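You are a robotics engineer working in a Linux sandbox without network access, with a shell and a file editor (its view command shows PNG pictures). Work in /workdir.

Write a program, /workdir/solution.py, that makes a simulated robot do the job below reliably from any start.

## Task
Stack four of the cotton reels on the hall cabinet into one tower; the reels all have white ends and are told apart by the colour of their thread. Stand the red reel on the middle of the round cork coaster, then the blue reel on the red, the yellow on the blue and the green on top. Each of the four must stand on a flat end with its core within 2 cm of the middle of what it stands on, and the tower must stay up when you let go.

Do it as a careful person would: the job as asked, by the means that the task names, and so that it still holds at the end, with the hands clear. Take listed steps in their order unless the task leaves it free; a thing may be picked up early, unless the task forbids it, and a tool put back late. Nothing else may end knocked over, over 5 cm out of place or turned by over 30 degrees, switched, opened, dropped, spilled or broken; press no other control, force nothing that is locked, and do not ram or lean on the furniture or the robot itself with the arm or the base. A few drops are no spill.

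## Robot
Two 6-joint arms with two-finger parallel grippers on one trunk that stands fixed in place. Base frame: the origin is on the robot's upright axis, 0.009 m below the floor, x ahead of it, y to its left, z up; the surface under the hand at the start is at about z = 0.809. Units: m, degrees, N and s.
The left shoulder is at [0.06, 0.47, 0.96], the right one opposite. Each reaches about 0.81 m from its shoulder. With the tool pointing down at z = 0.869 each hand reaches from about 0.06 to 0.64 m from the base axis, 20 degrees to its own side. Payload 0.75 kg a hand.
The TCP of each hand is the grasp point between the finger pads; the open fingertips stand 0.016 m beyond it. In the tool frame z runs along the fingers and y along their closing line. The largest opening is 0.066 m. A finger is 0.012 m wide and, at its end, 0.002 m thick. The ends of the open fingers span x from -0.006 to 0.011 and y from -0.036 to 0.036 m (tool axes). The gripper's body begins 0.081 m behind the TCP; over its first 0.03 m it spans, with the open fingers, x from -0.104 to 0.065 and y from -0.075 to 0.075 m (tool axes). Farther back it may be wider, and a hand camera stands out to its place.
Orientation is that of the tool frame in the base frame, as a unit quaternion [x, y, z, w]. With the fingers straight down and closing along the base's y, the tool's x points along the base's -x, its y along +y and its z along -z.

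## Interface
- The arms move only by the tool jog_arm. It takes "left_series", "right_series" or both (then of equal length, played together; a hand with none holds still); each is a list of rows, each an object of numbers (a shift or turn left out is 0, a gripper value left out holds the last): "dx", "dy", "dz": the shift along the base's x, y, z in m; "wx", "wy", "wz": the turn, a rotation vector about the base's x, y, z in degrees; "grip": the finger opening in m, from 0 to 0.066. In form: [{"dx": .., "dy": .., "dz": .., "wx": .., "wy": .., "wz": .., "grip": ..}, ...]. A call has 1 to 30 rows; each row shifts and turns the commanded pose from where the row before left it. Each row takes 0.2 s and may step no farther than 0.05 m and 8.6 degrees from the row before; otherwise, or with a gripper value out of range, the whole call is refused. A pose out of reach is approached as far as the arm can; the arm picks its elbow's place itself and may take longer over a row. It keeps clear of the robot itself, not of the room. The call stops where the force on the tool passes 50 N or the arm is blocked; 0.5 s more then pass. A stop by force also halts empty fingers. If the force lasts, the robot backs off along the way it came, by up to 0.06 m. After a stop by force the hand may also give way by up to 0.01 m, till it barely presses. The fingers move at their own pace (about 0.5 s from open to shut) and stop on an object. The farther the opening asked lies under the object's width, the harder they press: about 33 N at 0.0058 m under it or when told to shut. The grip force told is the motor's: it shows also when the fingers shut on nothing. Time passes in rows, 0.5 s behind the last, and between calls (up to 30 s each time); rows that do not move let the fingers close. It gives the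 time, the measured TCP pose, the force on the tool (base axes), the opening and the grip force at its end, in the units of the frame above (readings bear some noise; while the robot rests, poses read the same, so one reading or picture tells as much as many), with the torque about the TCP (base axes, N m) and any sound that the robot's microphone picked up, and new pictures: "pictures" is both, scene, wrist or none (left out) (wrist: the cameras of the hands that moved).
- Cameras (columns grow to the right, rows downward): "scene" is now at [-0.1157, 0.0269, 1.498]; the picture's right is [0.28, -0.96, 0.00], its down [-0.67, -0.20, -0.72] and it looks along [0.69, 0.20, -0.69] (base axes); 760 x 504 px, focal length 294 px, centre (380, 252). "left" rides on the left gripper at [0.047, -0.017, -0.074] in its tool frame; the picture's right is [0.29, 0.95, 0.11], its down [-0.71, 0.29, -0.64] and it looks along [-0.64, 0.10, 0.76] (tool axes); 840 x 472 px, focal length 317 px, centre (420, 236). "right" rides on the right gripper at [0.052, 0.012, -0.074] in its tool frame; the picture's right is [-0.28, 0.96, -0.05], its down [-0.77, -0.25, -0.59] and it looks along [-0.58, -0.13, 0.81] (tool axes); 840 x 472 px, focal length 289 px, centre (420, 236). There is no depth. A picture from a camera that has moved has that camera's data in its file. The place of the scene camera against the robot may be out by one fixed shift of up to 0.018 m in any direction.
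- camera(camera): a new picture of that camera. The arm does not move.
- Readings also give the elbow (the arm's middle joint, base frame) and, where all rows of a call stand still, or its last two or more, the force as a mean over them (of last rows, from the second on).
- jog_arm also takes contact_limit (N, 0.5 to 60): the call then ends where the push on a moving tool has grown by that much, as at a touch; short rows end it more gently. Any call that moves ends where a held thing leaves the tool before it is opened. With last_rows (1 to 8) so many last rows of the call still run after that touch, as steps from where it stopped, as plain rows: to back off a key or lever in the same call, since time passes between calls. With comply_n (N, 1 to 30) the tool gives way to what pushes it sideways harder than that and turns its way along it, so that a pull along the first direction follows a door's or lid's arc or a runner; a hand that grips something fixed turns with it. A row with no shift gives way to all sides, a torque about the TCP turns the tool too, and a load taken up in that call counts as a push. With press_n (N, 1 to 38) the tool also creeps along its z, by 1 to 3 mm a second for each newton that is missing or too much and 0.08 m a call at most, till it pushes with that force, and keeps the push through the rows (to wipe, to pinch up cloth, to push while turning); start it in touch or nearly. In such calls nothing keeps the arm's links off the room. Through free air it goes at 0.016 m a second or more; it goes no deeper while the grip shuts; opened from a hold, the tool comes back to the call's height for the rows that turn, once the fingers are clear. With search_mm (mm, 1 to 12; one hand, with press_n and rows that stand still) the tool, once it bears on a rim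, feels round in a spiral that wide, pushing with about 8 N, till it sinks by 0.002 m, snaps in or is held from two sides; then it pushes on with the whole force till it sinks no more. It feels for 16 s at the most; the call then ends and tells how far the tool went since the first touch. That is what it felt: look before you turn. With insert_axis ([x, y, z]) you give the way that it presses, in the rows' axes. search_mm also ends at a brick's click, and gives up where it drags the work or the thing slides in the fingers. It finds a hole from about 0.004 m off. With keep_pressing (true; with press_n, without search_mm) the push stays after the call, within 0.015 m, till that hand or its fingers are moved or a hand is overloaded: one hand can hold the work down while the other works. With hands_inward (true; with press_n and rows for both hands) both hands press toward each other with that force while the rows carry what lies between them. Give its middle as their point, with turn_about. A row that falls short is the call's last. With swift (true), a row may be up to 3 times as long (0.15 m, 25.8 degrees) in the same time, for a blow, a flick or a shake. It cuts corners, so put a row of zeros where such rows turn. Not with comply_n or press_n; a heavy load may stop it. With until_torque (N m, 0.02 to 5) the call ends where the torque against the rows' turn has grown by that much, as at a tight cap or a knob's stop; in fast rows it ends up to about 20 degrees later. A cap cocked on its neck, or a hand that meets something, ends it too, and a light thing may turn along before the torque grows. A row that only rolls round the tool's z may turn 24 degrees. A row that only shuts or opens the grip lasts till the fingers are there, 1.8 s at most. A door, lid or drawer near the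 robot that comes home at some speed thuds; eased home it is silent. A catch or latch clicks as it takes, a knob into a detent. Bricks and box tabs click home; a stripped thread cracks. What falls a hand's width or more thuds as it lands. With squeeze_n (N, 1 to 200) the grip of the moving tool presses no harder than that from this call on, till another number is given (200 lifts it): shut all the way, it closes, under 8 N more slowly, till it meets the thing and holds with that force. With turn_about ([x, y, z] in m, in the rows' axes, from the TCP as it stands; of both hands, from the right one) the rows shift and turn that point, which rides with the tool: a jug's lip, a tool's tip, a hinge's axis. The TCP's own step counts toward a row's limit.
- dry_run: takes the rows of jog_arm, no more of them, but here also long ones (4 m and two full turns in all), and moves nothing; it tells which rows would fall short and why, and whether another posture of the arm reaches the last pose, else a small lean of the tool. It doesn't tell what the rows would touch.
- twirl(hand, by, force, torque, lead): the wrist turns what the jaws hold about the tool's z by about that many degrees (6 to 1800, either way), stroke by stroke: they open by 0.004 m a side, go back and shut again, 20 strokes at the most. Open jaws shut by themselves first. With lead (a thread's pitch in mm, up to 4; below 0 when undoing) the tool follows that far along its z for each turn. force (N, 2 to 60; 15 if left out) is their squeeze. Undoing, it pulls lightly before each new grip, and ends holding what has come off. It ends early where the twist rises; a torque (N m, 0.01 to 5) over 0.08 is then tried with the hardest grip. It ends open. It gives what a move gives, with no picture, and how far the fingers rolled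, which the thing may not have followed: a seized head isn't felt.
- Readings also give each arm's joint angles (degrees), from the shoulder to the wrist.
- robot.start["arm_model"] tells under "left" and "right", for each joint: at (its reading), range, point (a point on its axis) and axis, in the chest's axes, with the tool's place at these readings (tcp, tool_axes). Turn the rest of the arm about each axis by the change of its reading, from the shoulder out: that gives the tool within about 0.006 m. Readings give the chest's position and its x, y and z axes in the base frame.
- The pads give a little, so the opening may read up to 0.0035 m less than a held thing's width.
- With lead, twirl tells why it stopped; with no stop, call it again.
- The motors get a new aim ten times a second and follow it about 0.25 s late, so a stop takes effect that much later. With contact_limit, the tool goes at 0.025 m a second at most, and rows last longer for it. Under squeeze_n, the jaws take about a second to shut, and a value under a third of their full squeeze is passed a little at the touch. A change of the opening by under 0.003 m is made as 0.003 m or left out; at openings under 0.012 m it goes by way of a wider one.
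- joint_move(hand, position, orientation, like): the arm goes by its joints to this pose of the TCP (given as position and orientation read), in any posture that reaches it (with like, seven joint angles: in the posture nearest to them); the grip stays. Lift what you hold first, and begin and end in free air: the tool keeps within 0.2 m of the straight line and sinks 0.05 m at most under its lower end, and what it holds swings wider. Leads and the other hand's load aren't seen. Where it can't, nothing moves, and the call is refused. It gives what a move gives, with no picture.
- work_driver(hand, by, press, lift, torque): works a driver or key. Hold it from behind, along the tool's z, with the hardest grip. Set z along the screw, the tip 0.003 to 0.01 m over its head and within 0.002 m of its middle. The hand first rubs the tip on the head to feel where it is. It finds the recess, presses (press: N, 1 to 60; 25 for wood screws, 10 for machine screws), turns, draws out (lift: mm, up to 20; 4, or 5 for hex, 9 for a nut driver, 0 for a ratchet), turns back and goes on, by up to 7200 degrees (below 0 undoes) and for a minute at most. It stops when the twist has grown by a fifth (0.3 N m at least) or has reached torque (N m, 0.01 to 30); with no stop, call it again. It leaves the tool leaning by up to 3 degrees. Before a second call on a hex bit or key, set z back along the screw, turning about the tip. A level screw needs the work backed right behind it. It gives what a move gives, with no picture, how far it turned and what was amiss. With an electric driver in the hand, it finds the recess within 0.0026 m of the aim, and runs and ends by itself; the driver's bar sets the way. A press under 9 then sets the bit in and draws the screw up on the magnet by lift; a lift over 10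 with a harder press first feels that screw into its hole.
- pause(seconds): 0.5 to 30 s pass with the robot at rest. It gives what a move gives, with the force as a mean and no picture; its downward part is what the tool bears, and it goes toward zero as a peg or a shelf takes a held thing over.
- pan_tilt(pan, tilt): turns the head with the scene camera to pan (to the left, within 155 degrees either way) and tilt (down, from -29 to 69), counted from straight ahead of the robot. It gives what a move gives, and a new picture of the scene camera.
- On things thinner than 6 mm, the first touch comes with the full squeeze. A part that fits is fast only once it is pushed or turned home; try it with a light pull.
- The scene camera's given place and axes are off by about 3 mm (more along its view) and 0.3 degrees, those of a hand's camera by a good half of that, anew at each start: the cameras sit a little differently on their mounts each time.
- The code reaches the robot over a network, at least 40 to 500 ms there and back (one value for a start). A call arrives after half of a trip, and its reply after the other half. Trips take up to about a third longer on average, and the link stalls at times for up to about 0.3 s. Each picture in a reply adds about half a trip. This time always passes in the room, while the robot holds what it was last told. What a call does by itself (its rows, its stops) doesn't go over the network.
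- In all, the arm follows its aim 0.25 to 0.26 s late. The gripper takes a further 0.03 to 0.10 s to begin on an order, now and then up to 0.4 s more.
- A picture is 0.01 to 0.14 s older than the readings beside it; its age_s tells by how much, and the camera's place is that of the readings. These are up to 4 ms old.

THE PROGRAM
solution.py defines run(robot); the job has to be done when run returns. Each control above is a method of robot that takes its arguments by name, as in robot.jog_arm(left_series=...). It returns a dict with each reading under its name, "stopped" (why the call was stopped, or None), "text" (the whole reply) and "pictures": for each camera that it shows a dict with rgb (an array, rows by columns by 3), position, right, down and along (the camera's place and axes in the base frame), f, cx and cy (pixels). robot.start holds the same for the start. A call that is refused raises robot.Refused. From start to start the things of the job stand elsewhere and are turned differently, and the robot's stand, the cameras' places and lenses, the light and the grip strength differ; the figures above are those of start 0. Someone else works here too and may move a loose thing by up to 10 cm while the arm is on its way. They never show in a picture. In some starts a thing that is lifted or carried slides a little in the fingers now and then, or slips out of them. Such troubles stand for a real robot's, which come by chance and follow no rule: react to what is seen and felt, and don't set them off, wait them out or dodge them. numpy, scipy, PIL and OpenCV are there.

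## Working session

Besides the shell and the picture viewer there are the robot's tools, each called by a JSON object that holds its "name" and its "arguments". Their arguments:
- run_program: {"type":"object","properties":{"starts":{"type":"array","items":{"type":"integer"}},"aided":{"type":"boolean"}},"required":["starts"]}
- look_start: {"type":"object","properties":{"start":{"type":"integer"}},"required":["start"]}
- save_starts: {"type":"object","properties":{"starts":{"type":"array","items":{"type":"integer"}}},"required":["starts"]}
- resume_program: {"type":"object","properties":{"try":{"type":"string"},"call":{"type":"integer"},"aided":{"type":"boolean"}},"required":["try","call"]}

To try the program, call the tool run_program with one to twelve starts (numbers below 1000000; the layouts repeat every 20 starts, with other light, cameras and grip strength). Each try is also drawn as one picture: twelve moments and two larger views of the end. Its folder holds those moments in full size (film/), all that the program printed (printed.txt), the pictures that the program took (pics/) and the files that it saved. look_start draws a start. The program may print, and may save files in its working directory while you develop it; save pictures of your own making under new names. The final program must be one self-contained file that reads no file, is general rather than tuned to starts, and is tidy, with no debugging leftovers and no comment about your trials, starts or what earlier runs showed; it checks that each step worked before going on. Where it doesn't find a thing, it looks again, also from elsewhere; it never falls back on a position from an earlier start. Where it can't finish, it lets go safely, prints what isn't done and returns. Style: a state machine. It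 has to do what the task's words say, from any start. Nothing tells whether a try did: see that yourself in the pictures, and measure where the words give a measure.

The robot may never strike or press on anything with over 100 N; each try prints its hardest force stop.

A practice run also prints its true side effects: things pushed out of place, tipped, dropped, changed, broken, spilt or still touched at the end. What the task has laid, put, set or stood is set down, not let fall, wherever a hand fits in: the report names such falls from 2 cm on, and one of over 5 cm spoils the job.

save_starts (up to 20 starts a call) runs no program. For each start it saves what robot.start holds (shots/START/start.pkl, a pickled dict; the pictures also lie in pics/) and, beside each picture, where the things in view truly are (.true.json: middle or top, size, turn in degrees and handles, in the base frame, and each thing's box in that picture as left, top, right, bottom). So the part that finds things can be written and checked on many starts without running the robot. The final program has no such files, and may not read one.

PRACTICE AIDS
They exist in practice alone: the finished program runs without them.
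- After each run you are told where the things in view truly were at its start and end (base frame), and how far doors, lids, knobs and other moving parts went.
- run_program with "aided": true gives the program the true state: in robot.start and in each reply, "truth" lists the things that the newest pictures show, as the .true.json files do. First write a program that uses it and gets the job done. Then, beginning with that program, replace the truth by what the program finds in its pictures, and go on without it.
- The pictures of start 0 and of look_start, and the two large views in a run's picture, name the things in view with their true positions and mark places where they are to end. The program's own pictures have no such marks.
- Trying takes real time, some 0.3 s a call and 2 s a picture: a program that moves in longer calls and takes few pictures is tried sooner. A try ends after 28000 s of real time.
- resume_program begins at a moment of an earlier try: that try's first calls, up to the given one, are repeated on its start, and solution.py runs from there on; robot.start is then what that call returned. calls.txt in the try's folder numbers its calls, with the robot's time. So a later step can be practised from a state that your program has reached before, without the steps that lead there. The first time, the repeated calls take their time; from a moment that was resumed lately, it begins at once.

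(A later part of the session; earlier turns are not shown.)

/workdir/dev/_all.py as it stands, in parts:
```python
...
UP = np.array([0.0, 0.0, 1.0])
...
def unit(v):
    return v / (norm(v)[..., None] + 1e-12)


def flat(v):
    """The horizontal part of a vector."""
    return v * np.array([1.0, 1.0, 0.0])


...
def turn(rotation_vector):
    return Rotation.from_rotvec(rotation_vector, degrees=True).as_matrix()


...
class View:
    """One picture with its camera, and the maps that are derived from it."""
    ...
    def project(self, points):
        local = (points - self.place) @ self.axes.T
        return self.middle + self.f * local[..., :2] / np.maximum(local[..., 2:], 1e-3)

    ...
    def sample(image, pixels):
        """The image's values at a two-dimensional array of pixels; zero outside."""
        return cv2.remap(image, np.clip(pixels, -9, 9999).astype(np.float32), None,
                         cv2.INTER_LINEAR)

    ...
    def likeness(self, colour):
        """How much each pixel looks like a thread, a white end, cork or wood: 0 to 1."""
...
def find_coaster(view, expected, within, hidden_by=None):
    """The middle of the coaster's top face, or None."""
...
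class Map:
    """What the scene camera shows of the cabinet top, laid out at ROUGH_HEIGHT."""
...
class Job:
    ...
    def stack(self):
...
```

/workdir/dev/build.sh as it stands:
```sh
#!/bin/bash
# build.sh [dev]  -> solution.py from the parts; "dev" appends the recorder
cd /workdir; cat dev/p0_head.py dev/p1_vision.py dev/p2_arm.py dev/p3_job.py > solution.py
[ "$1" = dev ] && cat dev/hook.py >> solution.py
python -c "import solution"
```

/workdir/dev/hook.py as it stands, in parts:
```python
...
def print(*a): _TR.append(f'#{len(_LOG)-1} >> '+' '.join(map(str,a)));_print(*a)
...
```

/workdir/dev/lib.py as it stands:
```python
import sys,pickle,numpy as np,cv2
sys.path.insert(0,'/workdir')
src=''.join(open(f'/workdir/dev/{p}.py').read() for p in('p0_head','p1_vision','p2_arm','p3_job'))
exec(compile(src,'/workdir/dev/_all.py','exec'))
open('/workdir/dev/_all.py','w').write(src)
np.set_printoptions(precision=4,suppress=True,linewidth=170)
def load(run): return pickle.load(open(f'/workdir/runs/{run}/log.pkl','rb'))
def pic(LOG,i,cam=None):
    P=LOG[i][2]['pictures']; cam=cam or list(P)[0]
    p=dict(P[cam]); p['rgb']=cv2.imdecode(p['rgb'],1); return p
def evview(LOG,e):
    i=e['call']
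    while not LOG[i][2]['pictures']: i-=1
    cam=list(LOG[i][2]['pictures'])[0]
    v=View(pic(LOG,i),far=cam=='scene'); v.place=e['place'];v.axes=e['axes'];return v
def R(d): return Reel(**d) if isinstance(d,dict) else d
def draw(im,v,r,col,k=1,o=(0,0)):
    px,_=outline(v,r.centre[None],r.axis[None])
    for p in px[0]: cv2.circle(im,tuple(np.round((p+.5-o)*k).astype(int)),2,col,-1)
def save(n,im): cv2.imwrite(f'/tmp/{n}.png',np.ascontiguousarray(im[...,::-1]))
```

View /tmp/a.png

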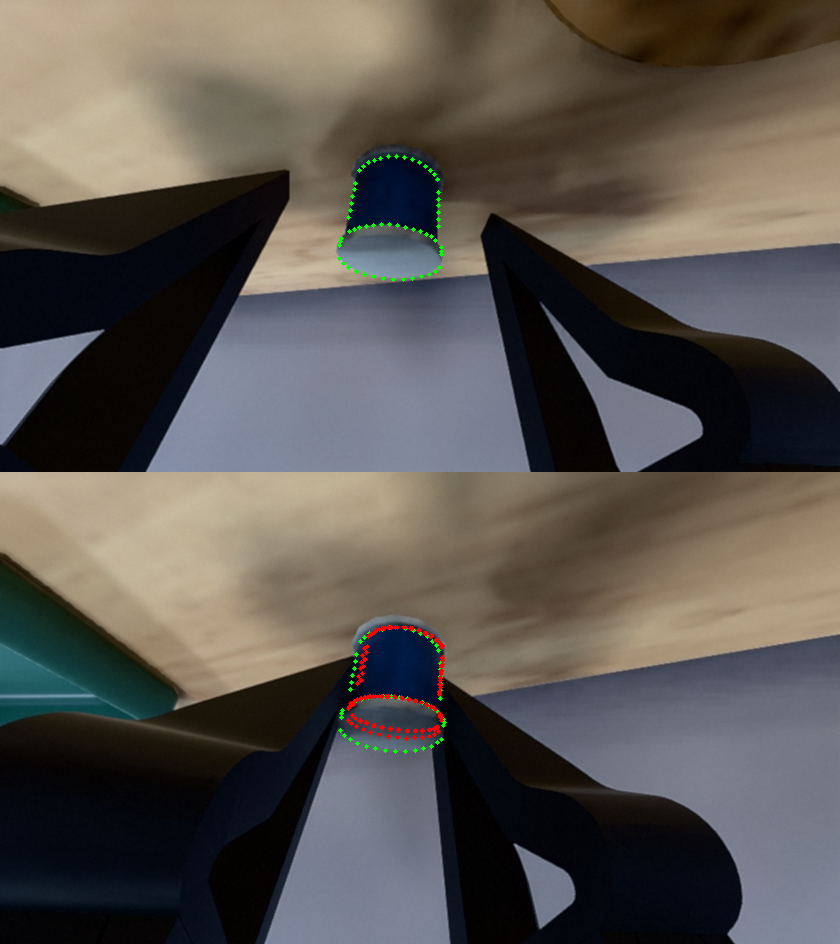

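View /workdir/runs/004_start1/film.png

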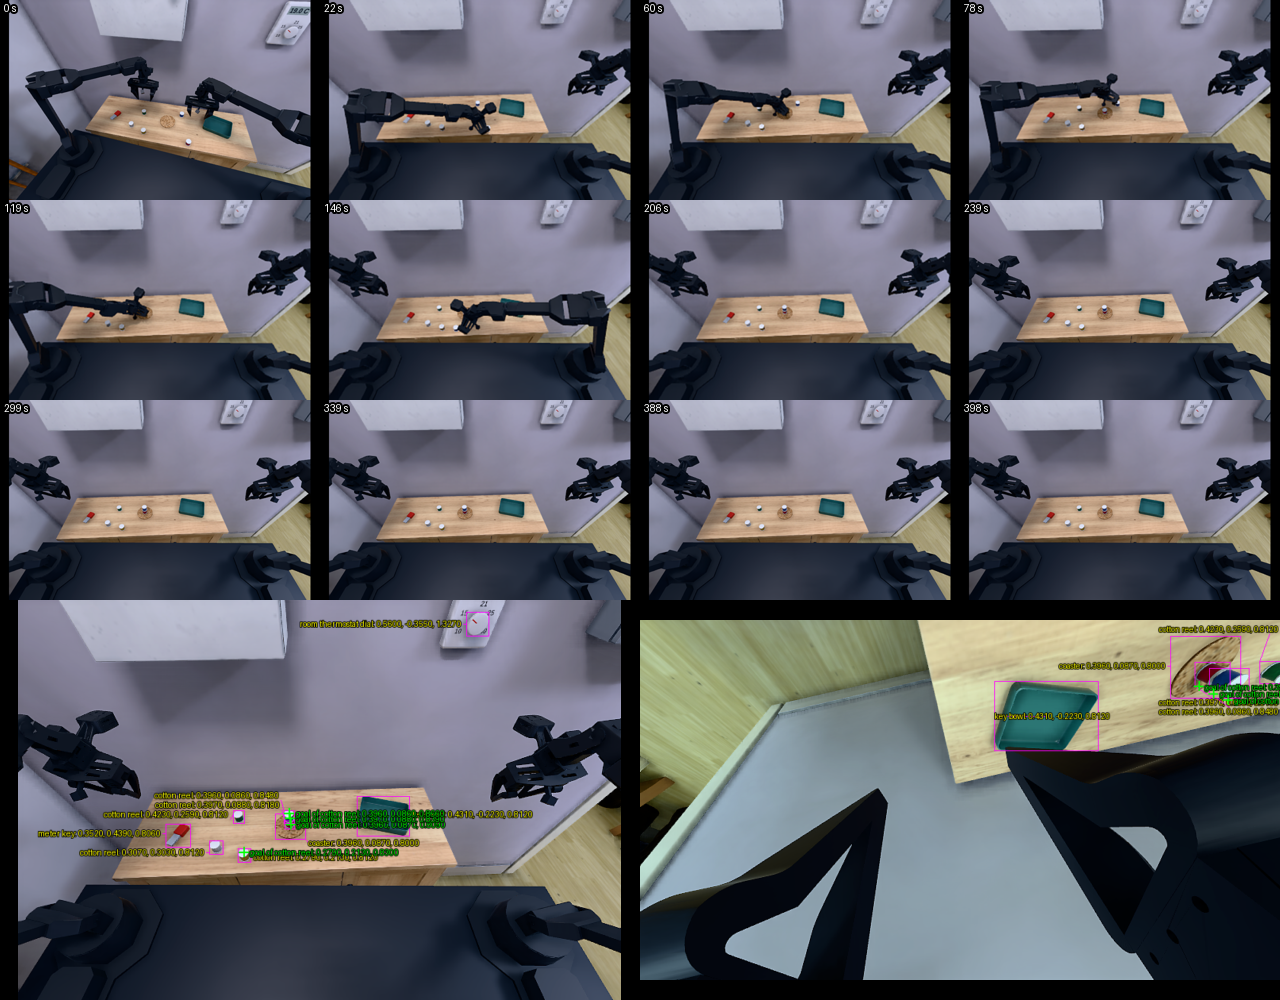

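```bash
cd /workdir && cat > solution.py <<'E'
import numpy as np, cv2, pickle
def run(robot):
    out=[]
    for pan,tilt in ((100,15),(0,10),(-100,15)):
        out.append(robot.pan_tilt(pan=pan,tilt=tilt)["pictures"]["scene"])
    pickle.dump(out,open('around.pkl','wb'))
    cv2.imwrite('around.png',np.hstack([p['rgb'] for p in out])[...,::-1])
E
```

```text
(no output)
```

{"name": "run_program", "arguments": {"starts": [0,1,2], "aided": true}}

```text
start 0: the program ran to its end; ended at 7 s after 3 calls; force stops 0; side effects: none; picture: runs/005_start0/film.png
truly, at the start (base frame, m): cotton reel middle [0.319, -0.101, 0.824], turned -82.0 degrees; coaster middle [0.417, 0.074, 0.812], turned 86.0 degrees; cotton reel middle [0.373, -0.043, 0.824], turned 151.0 degrees; cotton reel middle [0.293, 0.155, 0.824], turned -167.0 degrees; cotton reel middle [0.52, 0.19, 0.824], turned -76.0 degrees; cotton reel middle [0.352, 0.298, 0.824], turned 86.0 degrees; key bowl middle [0.403, -0.278, 0.824], turned 83.0 degrees; meter key middle [0.41, 0.405, 0.818], turned 66.0 degrees; glue stick middle [0.553, 0.382, 0.857], turned 92.0 degrees; top hall cabinet drawer middle [0.361, 0.077, 0.644], slid to 0.0 (shut 0.0, open 0.208)
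truly, at the end (base frame, m): cotton reel middle [0.319, -0.101, 0.824], turned -82.0 degrees; coaster middle [0.417, 0.074, 0.812], turned 86.0 degrees; cotton reel middle [0.373, -0.043, 0.824], turned 151.0 degrees; cotton reel middle [0.293, 0.155, 0.824], turned -167.0 degrees; cotton reel middle [0.52, 0.19, 0.824], turned -76.0 degrees; cotton reel middle [0.352, 0.298, 0.824], turned 86.0 degrees; key bowl middle [0.403, -0.278, 0.824], turned 83.0 degrees; meter key middle [0.41, 0.405, 0.818], turned 66.0 degrees; glue stick middle [0.553, 0.382, 0.857], turned 92.0 degrees
truly, parts that move: top hall cabinet drawer slides from 0 (shut) to 208 (open) mm: 0 at the start, 0 to 0 on the way, 0 at the end

start 1: the program ran to its end; ended at 8 s after 3 calls; force stops 0; side effects: none; picture: runs/005_start1/film.png
truly, at the start (base frame, m): cotton reel middle [0.272, -0.057, 0.812], turned -106.0 degrees; coaster middle [0.395, 0.087, 0.8], turned 93.0 degrees; cotton reel middle [0.466, 0.005, 0.812], turned -106.0 degrees; cotton reel middle [0.279, 0.213, 0.812], turned 137.0 degrees; cotton reel middle [0.423, 0.259, 0.812], turned 139.0 degrees; cotton reel middle [0.307, 0.303, 0.812], turned 93.0 degrees; key bowl middle [0.431, -0.223, 0.812], turned 76.0 degrees; meter key middle [0.352, 0.439, 0.806], turned 71.0 degrees; top hall cabinet drawer middle [0.34, 0.085, 0.633], slid to 0.0 (shut 0.0, open 0.208)
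truly, at the end (base frame, m): cotton reel middle [0.272, -0.057, 0.812], turned -106.0 degrees; coaster middle [0.395, 0.087, 0.8], turned 93.0 degrees; cotton reel middle [0.466, 0.005, 0.812], turned -106.0 degrees; cotton reel middle [0.279, 0.213, 0.812], turned 137.0 degrees; cotton reel middle [0.423, 0.259, 0.812], turned 139.0 degrees; cotton reel middle [0.307, 0.303, 0.812], turned 93.0 degrees; key bowl middle [0.431, -0.223, 0.812], turned 76.0 degrees; meter key middle [0.352, 0.439, 0.806], turned 71.0 degrees
truly, parts that move: top hall cabinet drawer slides from 0 (shut) to 208 (open) mm: 0 at the start, 0 to 0 on the way, 0 at the end

start 2: the program ran to its end; ended at 7 s after 3 calls; force stops 0; side effects: none; picture: runs/005_start2/film.png
truly, at the start (base frame, m): cotton reel middle [0.394, -0.134, 0.821], turned -154.0 degrees; coaster middle [0.423, 0.05, 0.809], turned -87.0 degrees; cotton reel middle [0.537, -0.015, 0.821], turned -119.0 degrees; cotton reel middle [0.304, 0.139, 0.821], turned -111.0 degrees; cotton reel middle [0.462, 0.205, 0.821], turned -126.0 degrees; key bowl middle [0.455, -0.307, 0.821], turned 131.0 degrees; cotton reel middle [0.365, 0.272, 0.821], turned 88.0 degrees; meter key middle [0.4, 0.376, 0.815], turned 96.0 degrees; ball sleeve middle [0.552, 0.388, 0.874], turned 23.0 degrees; top hall cabinet drawer middle [0.379, 0.051, 0.642], slid to 0.0 (shut 0.0, open 0.208)
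truly, at the end (base frame, m): cotton reel middle [0.394, -0.134, 0.821], turned -154.0 degrees; coaster middle [0.423, 0.05, 0.809], turned -87.0 degrees; cotton reel middle [0.537, -0.015, 0.821], turned -119.0 degrees; cotton reel middle [0.304, 0.139, 0.821], turned -111.0 degrees; cotton reel middle [0.462, 0.205, 0.821], turned -126.0 degrees; key bowl middle [0.455, -0.307, 0.821], turned 131.0 degrees; cotton reel middle [0.365, 0.272, 0.821], turned 88.0 degrees; meter key middle [0.4, 0.376, 0.815], turned 96.0 degrees; ball sleeve middle [0.552, 0.388, 0.874], turned 23.0 degrees
truly, parts that move: top hall cabinet drawer slides from 0 (shut) to 208 (open) mm: 0 at the start, 0 to 0 on the way, 0 at the end
```

```bash
cd /workdir && dev/build.sh && python -c "
import cv2,numpy as np
im=np.vstack([cv2.imread(f'runs/005_start{i}/around.png') for i in range(3)]);print(im.shape);cv2.imwrite('/tmp/a.png',cv2.resize(im,None,fx=.8,fy=.8,interpolation=cv2.INTER_AREA))"
```

```text
(1512, 2280, 3)
```

View /tmp/a.png

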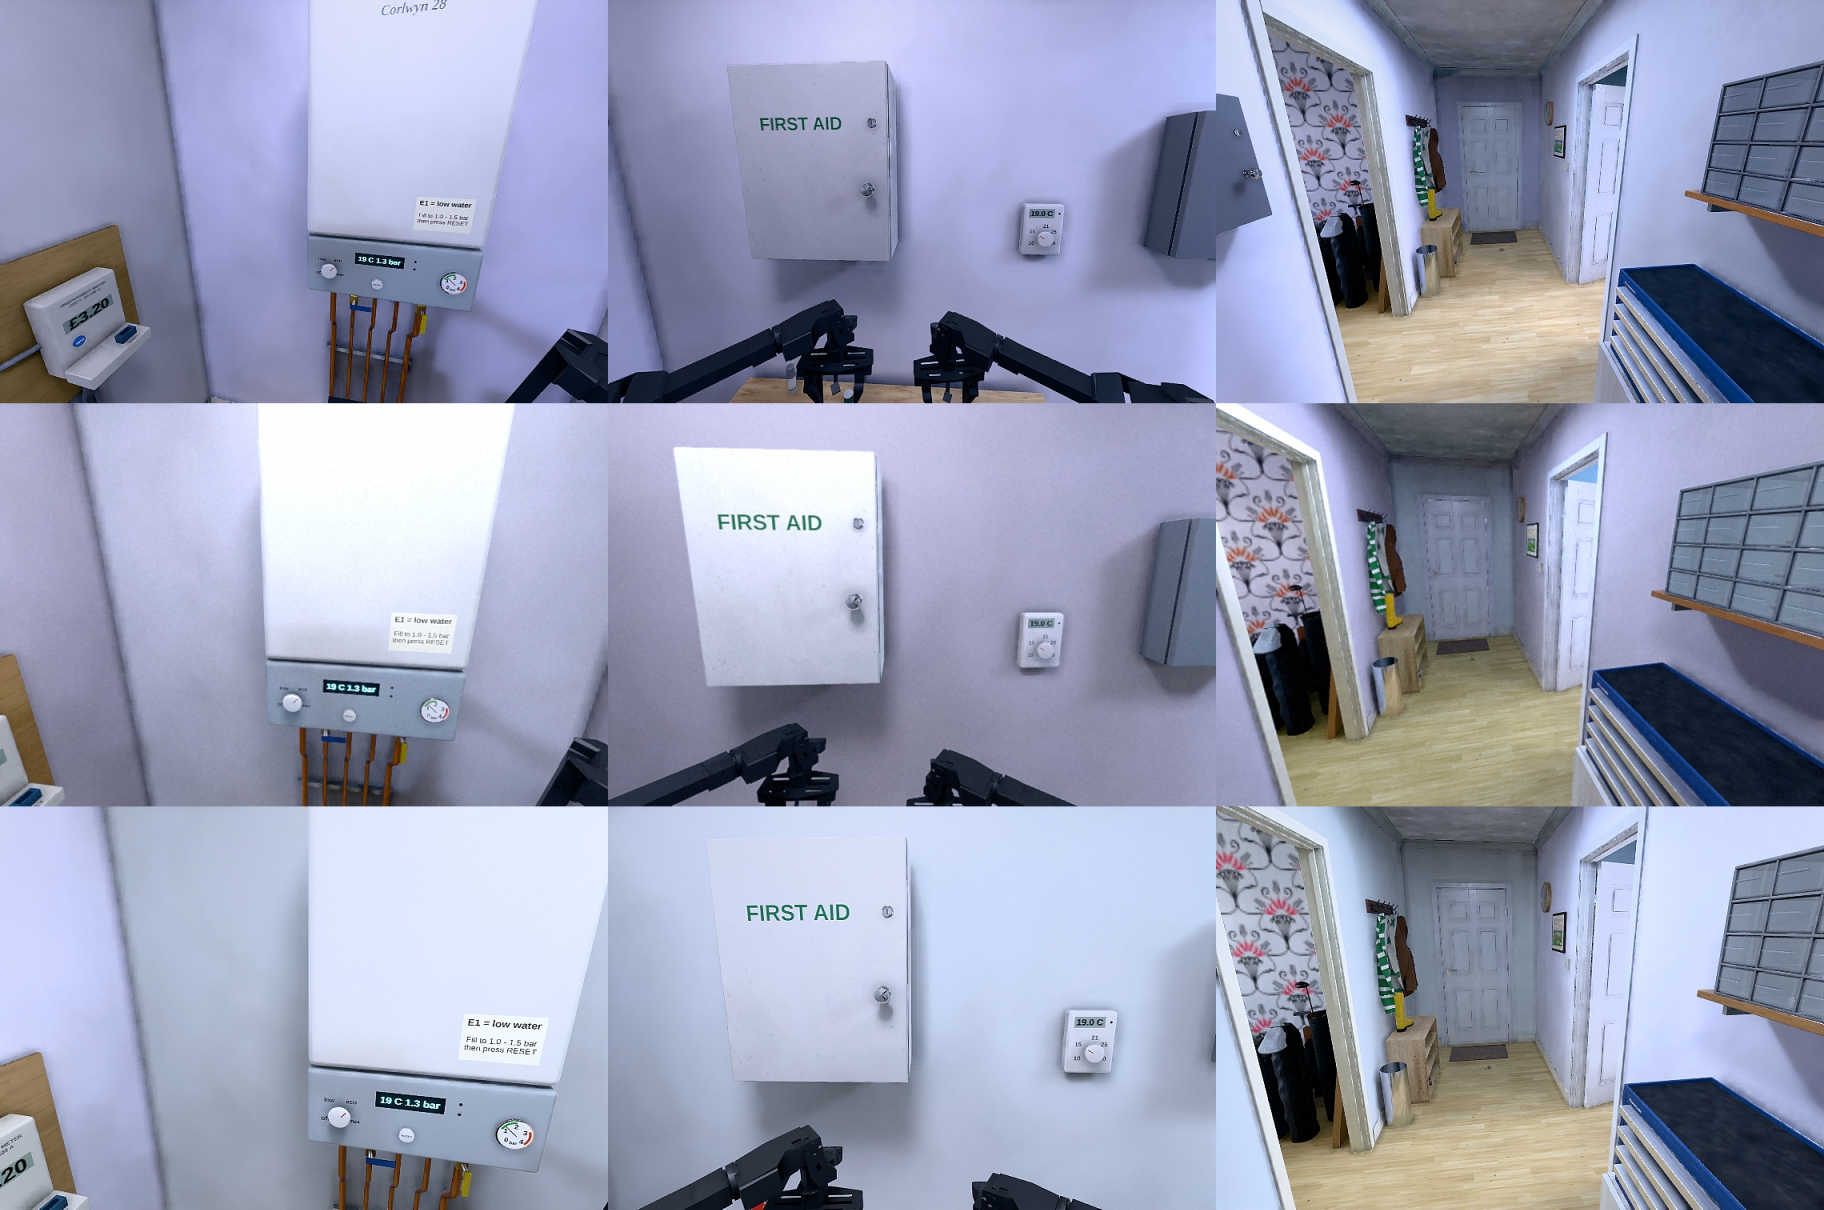

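```bash
cd /workdir && cat > /tmp/a.py <<'E'
import sys,json,glob;sys.path.insert(0,'/workdir/dev')
from lib import *
for s in range(20):
    T={}
    for f in glob.glob(f'shots/{s}/pics/*.true.json'):
        d=json.load(open(f)); d=d if isinstance(d,list) else d.get('things',d)
        for t in d: T[t['name']]=t
    print(s,'; '.join(f"{n}:{t.get('centre')}" for n,t in T.items() if n not in('cotton reel','coaster','key bowl','meter key')))
print(T)
P=[pickle.load(open(f'runs/005_start{i}/around.pkl','rb')) for i in range(3)]
for i in range(3): print([np.round(p['position'],3) for p in P[i]],P[i][0]['f'])
E
python /tmp/a.py; grep -o "[a-z ]*\(gauge\|lever\|knob\|button\)[^;]*" runs/003_start2/printed.txt | head
```

```text
0 glue stick:[0.553, 0.382, 0.857]; top hall cabinet drawer:[0.361, 0.077, 0.644]
1 top hall cabinet drawer:[0.34, 0.085, 0.633]
2 ball sleeve:[0.552, 0.388, 0.874]; top hall cabinet drawer:[0.379, 0.051, 0.642]
3 top hall cabinet drawer:[0.351, 0.078, 0.627]; jar lid:[0.461, 0.531, 0.882]; preserve jar:[0.461, 0.531, 0.833]
4 top hall cabinet drawer:[0.338, 0.033, 0.643]; jar lid:[0.512, 0.467, 0.899]; preserve jar:[0.512, 0.467, 0.85]; first aid cabinet door:[0.441, 0.178, 1.538]
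5 top hall cabinet drawer:[0.376, 0.019, 0.643]; glue stick:[0.5, 0.442, 0.856]
6 top hall cabinet drawer:[0.327, 0.005, 0.638]
7 paperback:[0.534, 0.445, 0.882]; top hall cabinet drawer:[0.392, 0.043, 0.638]
8 top hall cabinet drawer:[0.351, 0.062, 0.644]
9 jar lid:[0.455, 0.512, 0.887]; preserve jar:[0.455, 0.512, 0.838]
10 top hall cabinet drawer:[0.352, 0.099, 0.629]
11 room thermostat dial:[0.527, -0.445, 1.327]; top hall cabinet drawer:[0.345, 0.012, 0.633]
12 ale can:[0.522, 0.429, 0.854]; top hall cabinet drawer:[0.36, 0.036, 0.632]
13 ginger beer can:[0.519, 0.452, 0.863]; top hall cabinet drawer:[0.392, 0.098, 0.642]
14 top hall cabinet drawer:[0.378, 0.03, 0.643]
15 ball sleeve:[0.574, 0.383, 0.874]; top hall cabinet drawer:[0.387, 0.05, 0.642]
16 top hall cabinet drawer:[0.438, 0.042, 0.631]
17 jar lid:[0.486, 0.474, 0.896]; preserve jar:[0.486, 0.474, 0.847]; top hall cabinet drawer:[0.361, 0.04, 0.641]
18 top hall cabinet drawer:[0.353, -0.017, 0.639]; jar lid:[0.563, 0.404, 0.895]; preserve jar:[0.563, 0.404, 0.846]
19 top hall cabinet drawer:[0.334, 0.03, 0.645]; jar lid:[0.501, 0.458, 0.9]; preserve jar:[0.501, 0.458, 0.851]
{'cotton reel': {'name': 'cotton reel', 'centre': [0.314, 0.25, 0.824], 'size': [0.03, 0.03, 0.03], 'yaw': 89.0, 'tilt': 0, 'foot_top_z': [0.809, 0.839], 'box': [527, 117, 575, 160]}, 'coaster': {'name': 'coaster', 'centre': [0.493, 0.021, 0.812], 'size': [0.1, 0.1, 0.006], 'yaw': 58.0, 'tilt': 0, 'foot_top_z': [0.809, 0.815], 'box': [296, 218, 330, 268]}, 'key bowl': {'name': 'key bowl', 'centre': [0.426, -0.219, 0.824], 'size': [0.16, 0.12, 0.03], 'yaw': 120.0, 'tilt': 0, 'foot_top_z': [0.809, 0.839], 'box': [0, 12, 120, 170]}, 'meter key': {'name': 'meter key', 'centre': [0.34, 0.416, 0.818], 'size': [0.032, 0.018, 0.078], 'yaw':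 95.0, 'tilt': 90, 'foot_top_z': [0.809, 0.827], 'box': [630, 167, 709, 239]}, 'top hall cabinet drawer': {'name': 'top hall cabinet drawer', 'centre': [0.334, 0.03, 0.645], 'handles': [[0.217, 0.031, 0.669]], 'moves': 'slides', 'axis': [-1.0, 0.01, 0.0], 'now': 0.0, 'shut_open': [0.0, 0.208]}, 'jar lid': {'name': 'jar lid', 'centre': [0.501, 0.458, 0.9], 'size': [0.064, 0.064, 0.014], 'yaw': -144.0, 'tilt': 0, 'foot_top_z': [0.893, 0.907], 'box': [613, 347, 679, 382]}, 'preserve jar': {'name': 'preserve jar', 'centre': [0.501, 0.458, 0.851], 'size': [0.068, 0.065, 0.084], 'yaw': -144.0, 'tilt': 0, 'foot_top_z': [0.809, 0.893], 'box': [578, 297, 634, 365]}}
[array([-0.226,  0.109,  1.551]), array([-0.096,  0.   ,  1.561]), array([-0.226, -0.109,  1.551])] 293.9
[array([-0.226,  0.109,  1.551]), array([-0.096,  0.   ,  1.561]), array([-0.226, -0.109,  1.551])] 325.4
[array([-0.226,  0.109,  1.551]), array([-0.096, -0.   ,  1.561]), array([-0.226, -0.109,  1.551])] 371.4
```

```bash
cd /workdir && cat > solution.py <<'E'
import numpy as np, cv2, pickle
def run(robot):
    out=[]
    for pan,tilt in ((100,15),(50,15),(140,15),(0,10),(50,-10),(-30,30)):
        out.append(robot.pan_tilt(pan=pan,tilt=tilt))
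    pickle.dump([robot.start]+out,open('around.pkl','wb'))
E
```

```text
(no output)
```

{"name": "run_program", "arguments": {"starts": [1,18], "aided": true}}

```text
start 1: the program ran to its end; ended at 15 s after 6 calls; force stops 0; side effects: none; picture: runs/006_start1/film.png
truly, at the start (base frame, m): cotton reel middle [0.272, -0.057, 0.812], turned -106.0 degrees; coaster middle [0.395, 0.087, 0.8], turned 93.0 degrees; cotton reel middle [0.466, 0.005, 0.812], turned -106.0 degrees; cotton reel middle [0.279, 0.213, 0.812], turned 137.0 degrees; cotton reel middle [0.423, 0.259, 0.812], turned 139.0 degrees; cotton reel middle [0.307, 0.303, 0.812], turned 93.0 degrees; key bowl middle [0.431, -0.223, 0.812], turned 76.0 degrees; meter key middle [0.352, 0.439, 0.806], turned 71.0 degrees; top hall cabinet drawer middle [0.34, 0.085, 0.633], slid to 0.0 (shut 0.0, open 0.208)
truly, at the end (base frame, m): cotton reel middle [0.272, -0.057, 0.812], turned -106.0 degrees; coaster middle [0.395, 0.087, 0.8], turned 93.0 degrees; cotton reel middle [0.466, 0.005, 0.812], turned -106.0 degrees; cotton reel middle [0.279, 0.213, 0.812], turned 137.0 degrees; cotton reel middle [0.423, 0.259, 0.812], turned 139.0 degrees; cotton reel middle [0.307, 0.303, 0.812], turned 93.0 degrees; key bowl middle [0.431, -0.223, 0.812], turned 76.0 degrees; meter key middle [0.352, 0.439, 0.806], turned 71.0 degrees; top hall cabinet drawer middle [0.34, 0.085, 0.633], slid to 0.0 (shut 0.0, open 0.208)
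truly, parts that move: top hall cabinet drawer slides from 0 (shut) to 208 (open) mm: 0 at the start, 0 to 0 on the way, 0 at the end

start 18: the program ran to its end; ended at 13 s after 6 calls; force stops 0; side effects: none; picture: runs/006_start18/film.png
truly, at the start (base frame, m): cotton reel middle [0.309, -0.14, 0.819], turned -78.0 degrees; coaster middle [0.461, -0.015, 0.807], turned -164.0 degrees; cotton reel middle [0.488, -0.127, 0.819], turned -29.0 degrees; cotton reel middle [0.3, 0.087, 0.819], turned -68.0 degrees; cotton reel middle [0.499, 0.122, 0.819], turned -71.0 degrees; cotton reel middle [0.354, 0.204, 0.819], turned 84.0 degrees; meter key middle [0.318, 0.301, 0.813], turned 91.0 degrees; top hall cabinet drawer middle [0.353, -0.017, 0.639], slid to 0.0 (shut 0.0, open 0.208); key bowl middle [0.392, -0.361, 0.819], turned 42.0 degrees; jar lid middle [0.563, 0.404, 0.895], turned -163.0 degrees; preserve jar middle [0.563, 0.404, 0.846], turned -163.0 degrees
truly, at the end (base frame, m): cotton reel middle [0.309, -0.14, 0.819], turned -78.0 degrees; coaster middle [0.461, -0.015, 0.807], turned -164.0 degrees; cotton reel middle [0.488, -0.127, 0.819], turned -29.0 degrees; cotton reel middle [0.3, 0.087, 0.819], turned -68.0 degrees; cotton reel middle [0.499, 0.122, 0.819], turned -71.0 degrees; cotton reel middle [0.354, 0.204, 0.819], turned 84.0 degrees; meter key middle [0.318, 0.301, 0.813], turned 91.0 degrees; top hall cabinet drawer middle [0.353, -0.017, 0.639], slid to 0.0 (shut 0.0, open 0.208); key bowl middle [0.392, -0.361, 0.819], turned 42.0 degrees; jar lid middle [0.563, 0.404, 0.895], turned -163.0 degrees; preserve jar middle [0.563, 0.404, 0.846], turned -163.0 degrees
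truly, parts that move: top hall cabinet drawer slides from 0 (shut) to 208 (open) mm: 0 at the start, 0 to 0 on the way, 0 at the end
```

```bash
cd /workdir && dev/build.sh; cat > /tmp/a.py <<'E'
import sys,json,glob;sys.path.insert(0,'/workdir/dev')
from lib import *
for s in (1,18):
    P=pickle.load(open(f'runs/006_start{s}/around.pkl','rb'))
    T={t['name']:t for o in P for t in o['truth']}
    for n,t in T.items():
        if n not in('cotton reel','coaster','key bowl','meter key'): print(s,t)
E
python /tmp/a.py
```

```text
1 {'name': 'top hall cabinet drawer', 'centre': [0.34, 0.085, 0.633], 'handles': [[0.224, 0.079, 0.657]], 'moves': 'slides', 'axis': [-1.0, -0.05, 0.0], 'now': 0.0, 'shut_open': [0.0, 0.208]}
18 {'name': 'top hall cabinet drawer', 'centre': [0.353, -0.017, 0.639], 'handles': [[0.237, -0.005, 0.664]], 'moves': 'slides', 'axis': [-0.99, 0.1, 0.0], 'now': 0.0, 'shut_open': [0.0, 0.208]}
18 {'name': 'jar lid', 'centre': [0.563, 0.404, 0.895], 'size': [0.064, 0.064, 0.014], 'yaw': -163.0, 'tilt': 0, 'foot_top_z': [0.888, 0.902]}
18 {'name': 'preserve jar', 'centre': [0.563, 0.404, 0.846], 'size': [0.068, 0.065, 0.084], 'yaw': -163.0, 'tilt': 0, 'foot_top_z': [0.804, 0.888]}
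```

```bash
cd /workdir && cat > /tmp/a.py <<'E'
import sys,json,glob;sys.path.insert(0,'/workdir/dev')
from lib import *
rows=[]
for s,yaw in ((1,2.9),(18,-5.8)):
    P=pickle.load(open(f'runs/006_start{s}/around.pkl','rb'))
    V=[View(o['pictures']['scene'],True) for o in P[1:]]
    Rm=turn(UP*yaw)
    def plane(v,y):
        x,z=np.meshgrid(np.arange(-.6,.1,.002),np.arange(1.6,1.0,-.002))
        return v.sample(v.rgb,v.project(np.stack([x,np.full_like(x,y),z],-1)@Rm.T))
    best=[]
    for y in np.arange(.4,.9,.004):
        a,b=plane(V[0],y).mean(2),plane(V[2],y).mean(2);c=plane(V[1],y).mean(2)
        hp=lambda i:(i-cv2.GaussianBlur(i,(0,0),3))*cv2.erode((i>0).astype(np.uint8),np.ones((21,21)))
        a,b,c=hp(a),hp(b),hp(c);best.append(((a*b).sum()/np.sqrt((a*a).sum()*(b*b).sum())+(a*c).sum()/np.sqrt((a*a).sum()*(c*c).sum()),y))
    y=max(best)[1];print(s,sorted(best)[-3:])
    im=plane(V[0],y).astype(np.uint8).copy()
    for x in np.arange(-.6,.1,.1): cv2.putText(im,'%.1f'%x,(int((x+.6)/.002),12),0,.4,(255,0,0));cv2.line(im,(int((x+.6)/.002),0),(int((x+.6)/.002),300),(255,0,0))
    for z in np.arange(1.1,1.6,.1): cv2.putText(im,'%.1f'%z,(0,int((1.6-z)/.002)),0,.4,(255,0,0));cv2.line(im,(0,int((1.6-z)/.002)),(350,int((1.6-z)/.002)),(255,0,0))
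    rows.append(im)
    print('elbow at block in room axes',np.array([-0.0629,0.535,1.2319])@Rm,'shoulder',np.array([.06,.47,.96])@Rm)
save('a',cv2.resize(np.hstack(rows),None,fx=2,fy=2))
E
python /tmp/a.py
```

```text
1 [(np.float32(0.69179094), np.float64(0.6040000000000002)), (np.float32(0.7088828), np.float64(0.6120000000000002)), (np.float32(0.71916634), np.float64(0.6080000000000002))]
elbow at block in room axes [-0.0358  0.5375  1.2319] shoulder [0.0837 0.4664 0.96  ]
18 [(np.float32(0.92248714), np.float64(0.5760000000000002)), (np.float32(0.9451833), np.float64(0.5840000000000002)), (np.float32(0.9709039), np.float64(0.5800000000000002))]
elbow at block in room axes [-0.1166  0.5259  1.2319] shoulder [0.0122 0.4737 0.96  ]
```

View /tmp/a.png

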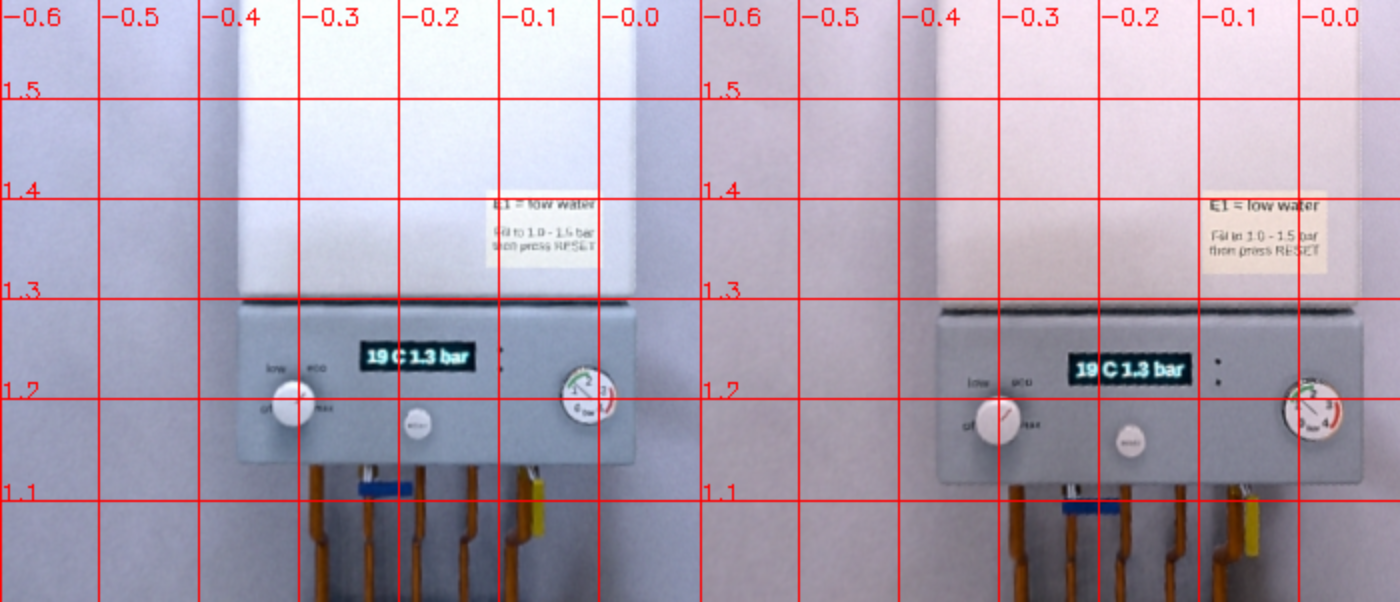

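```bash
cd /workdir && cat > /tmp/a.py <<'E'
import sys,json,glob;sys.path.insert(0,'/workdir/dev')
from lib import *
for s in range(20):
    T={}
    for f in glob.glob(f'shots/{s}/pics/*.true.json'):
        d=json.load(open(f)); d=d if isinstance(d,list) else d.get('things',d)
        for t in d: T[t['name']]=t
    st=pickle.load(open(f'shots/{s}/start.pkl','rb'))
    d=T.get('top hall cabinet drawer')
    if not d: continue
    ex=unit(flat(np.array(d['centre'])-d['handles'][0]));ey=np.cross(UP,ex)
    sh=np.array([.06,.47,0])-d['centre']
    print(s,'yaw %.1f'%np.degrees(np.arctan2(ex[1],ex[0])),'boiler face from shoulder %.3f  its end ahead of shoulder %.3f'%(.54-sh@ey,-.305-sh@ex),'q',st['left_joint angles'][:2],st['left_position'],st['right_position'])
LOG,EV=load('004_start0')
ims=[]
for c in (3,32,69,122):
    v=View(pic(LOG,c),True);print(find_coaster(v,Map.MIDDLE+.006*UP,.35),find_coaster.last)
    u,w=v.project(np.array([.427,.087,.806])).astype(int)
    ims.append(np.vstack([v.rgb[w-40:w+30,u-40:u+40],np.dstack([v.likeness('cork')[w-40:w+30,u-40:u+40]*255]*3)]))
save('a',cv2.resize(np.hstack(ims).astype(np.uint8),None,fx=4,fy=4))
E
python /tmp/a.py
```

```text
0 yaw -3.5 boiler face from shoulder 0.166  its end ahead of shoulder 0.019 q [50.9, 11.7] [0.3228, 0.1467, 1.0538] [0.341, -0.0943, 1.0195]
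1 yaw 3.0 boiler face from shoulder 0.141  its end ahead of shoulder -0.045 q [40.4, 7.1] [0.3582, 0.2155, 1.0208] [0.3456, -0.0751, 0.9768]
2 yaw -2.5 boiler face from shoulder 0.135  its end ahead of shoulder 0.032 q [50.2, 7.6] [0.313, 0.1672, 1.0806] [0.328, -0.1325, 0.9864]
3 yaw 2.4 boiler face from shoulder 0.136  its end ahead of shoulder -0.031 q [49.7, 4.2] [0.3047, 0.1818, 1.0743] [0.3466, -0.0713, 0.997]
4 yaw -3.0 boiler face from shoulder 0.118  its end ahead of shoulder -0.005 q [50.2, 8.7] [0.3137, 0.166, 1.1095] [0.3396, -0.0992, 0.9878]
5 yaw -1.0 boiler face from shoulder 0.094  its end ahead of shoulder 0.019 q [51.3, 14.2] [0.3265, 0.1383, 0.989] [0.3042, -0.1825, 1.1146]
6 yaw -0.5 boiler face from shoulder 0.077  its end ahead of shoulder -0.034 q [52.1, 18.2] [0.3331, 0.119, 0.9831] [0.3675, -0.1997, 1.0086]
7 yaw 0.0 boiler face from shoulder 0.113  its end ahead of shoulder 0.027 q [39.4, 17.4] [0.4005, 0.1903, 0.9835] [0.3351, -0.1141, 1.0472]
8 yaw -5.4 boiler face from shoulder 0.161  its end ahead of shoulder 0.023 q [39.3, 2.5] [0.3457, 0.236, 1.0725] [0.3345, -0.1153, 1.0514]
10 yaw 3.9 boiler face from shoulder 0.150  its end ahead of shoulder -0.039 q [17.6, 7.9] [0.4389, 0.35, 1.0338] [0.3502, -0.0536, 1.0068]
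11 yaw -2.0 boiler face from shoulder 0.092  its end ahead of shoulder -0.004 q [51.3, 13.7] [0.3265, 0.1369, 1.0459] [0.3569, -0.2186, 1.0723]
12 yaw -3.5 boiler face from shoulder 0.125  its end ahead of shoulder 0.021 q [41.2, 10.5] [0.3669, 0.2011, 1.0037] [0.3202, -0.1515, 1.0456]
13 yaw 3.0 boiler face from shoulder 0.151  its end ahead of shoulder 0.007 q [50.8, 11.5] [0.3226, 0.1475, 1.0537] [0.3427, -0.0881, 1.0366]
14 yaw -2.0 boiler face from shoulder 0.111  its end ahead of shoulder 0.028 q [59.7, 8.9] [0.2634, 0.1228, 1.0677] [0.3132, -0.1662, 1.0395]
15 yaw -5.4 boiler face from shoulder 0.153  its end ahead of shoulder 0.060 q [41.7, 11.8] [0.3705, 0.1939, 1.0089] [0.3492, -0.0559, 0.9851]
16 yaw -1.5 boiler face from shoulder 0.122  its end ahead of shoulder 0.084 q [51.6, 15.7] [0.3299, 0.1295, 1.0129] [0.3224, -0.1472, 1.0465]
17 yaw 2.0 boiler face from shoulder 0.100  its end ahead of shoulder -0.019 q [42.5, 15.6] [0.3787, 0.1783, 0.9859] [0.3423, -0.0884, 1.0127]
18 yaw -5.9 boiler face from shoulder 0.086  its end ahead of shoulder 0.037 q [52.8, 21.7] [0.3391, 0.1033, 0.9833] [0.2639, -0.1207, 1.0863]
19 yaw -0.5 boiler face from shoulder 0.102  its end ahead of shoulder -0.027 q [51.6, 15.7] [0.3287, 0.1301, 0.9899] [0.3226, -0.1464, 1.0463]
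[0.4277 0.0871 0.806 ] (np.float32(0.738026), np.float64(0.767413960623573))
None (np.float32(0.5280481), np.float64(0.23710581006313106))
[0.4273 0.0873 0.806 ] (np.float32(0.5582466), np.float64(0.6746050186348137))
[0.4275 0.0871 0.806 ] (np.float32(0.5520274), np.float64(0.660808927583461))
```

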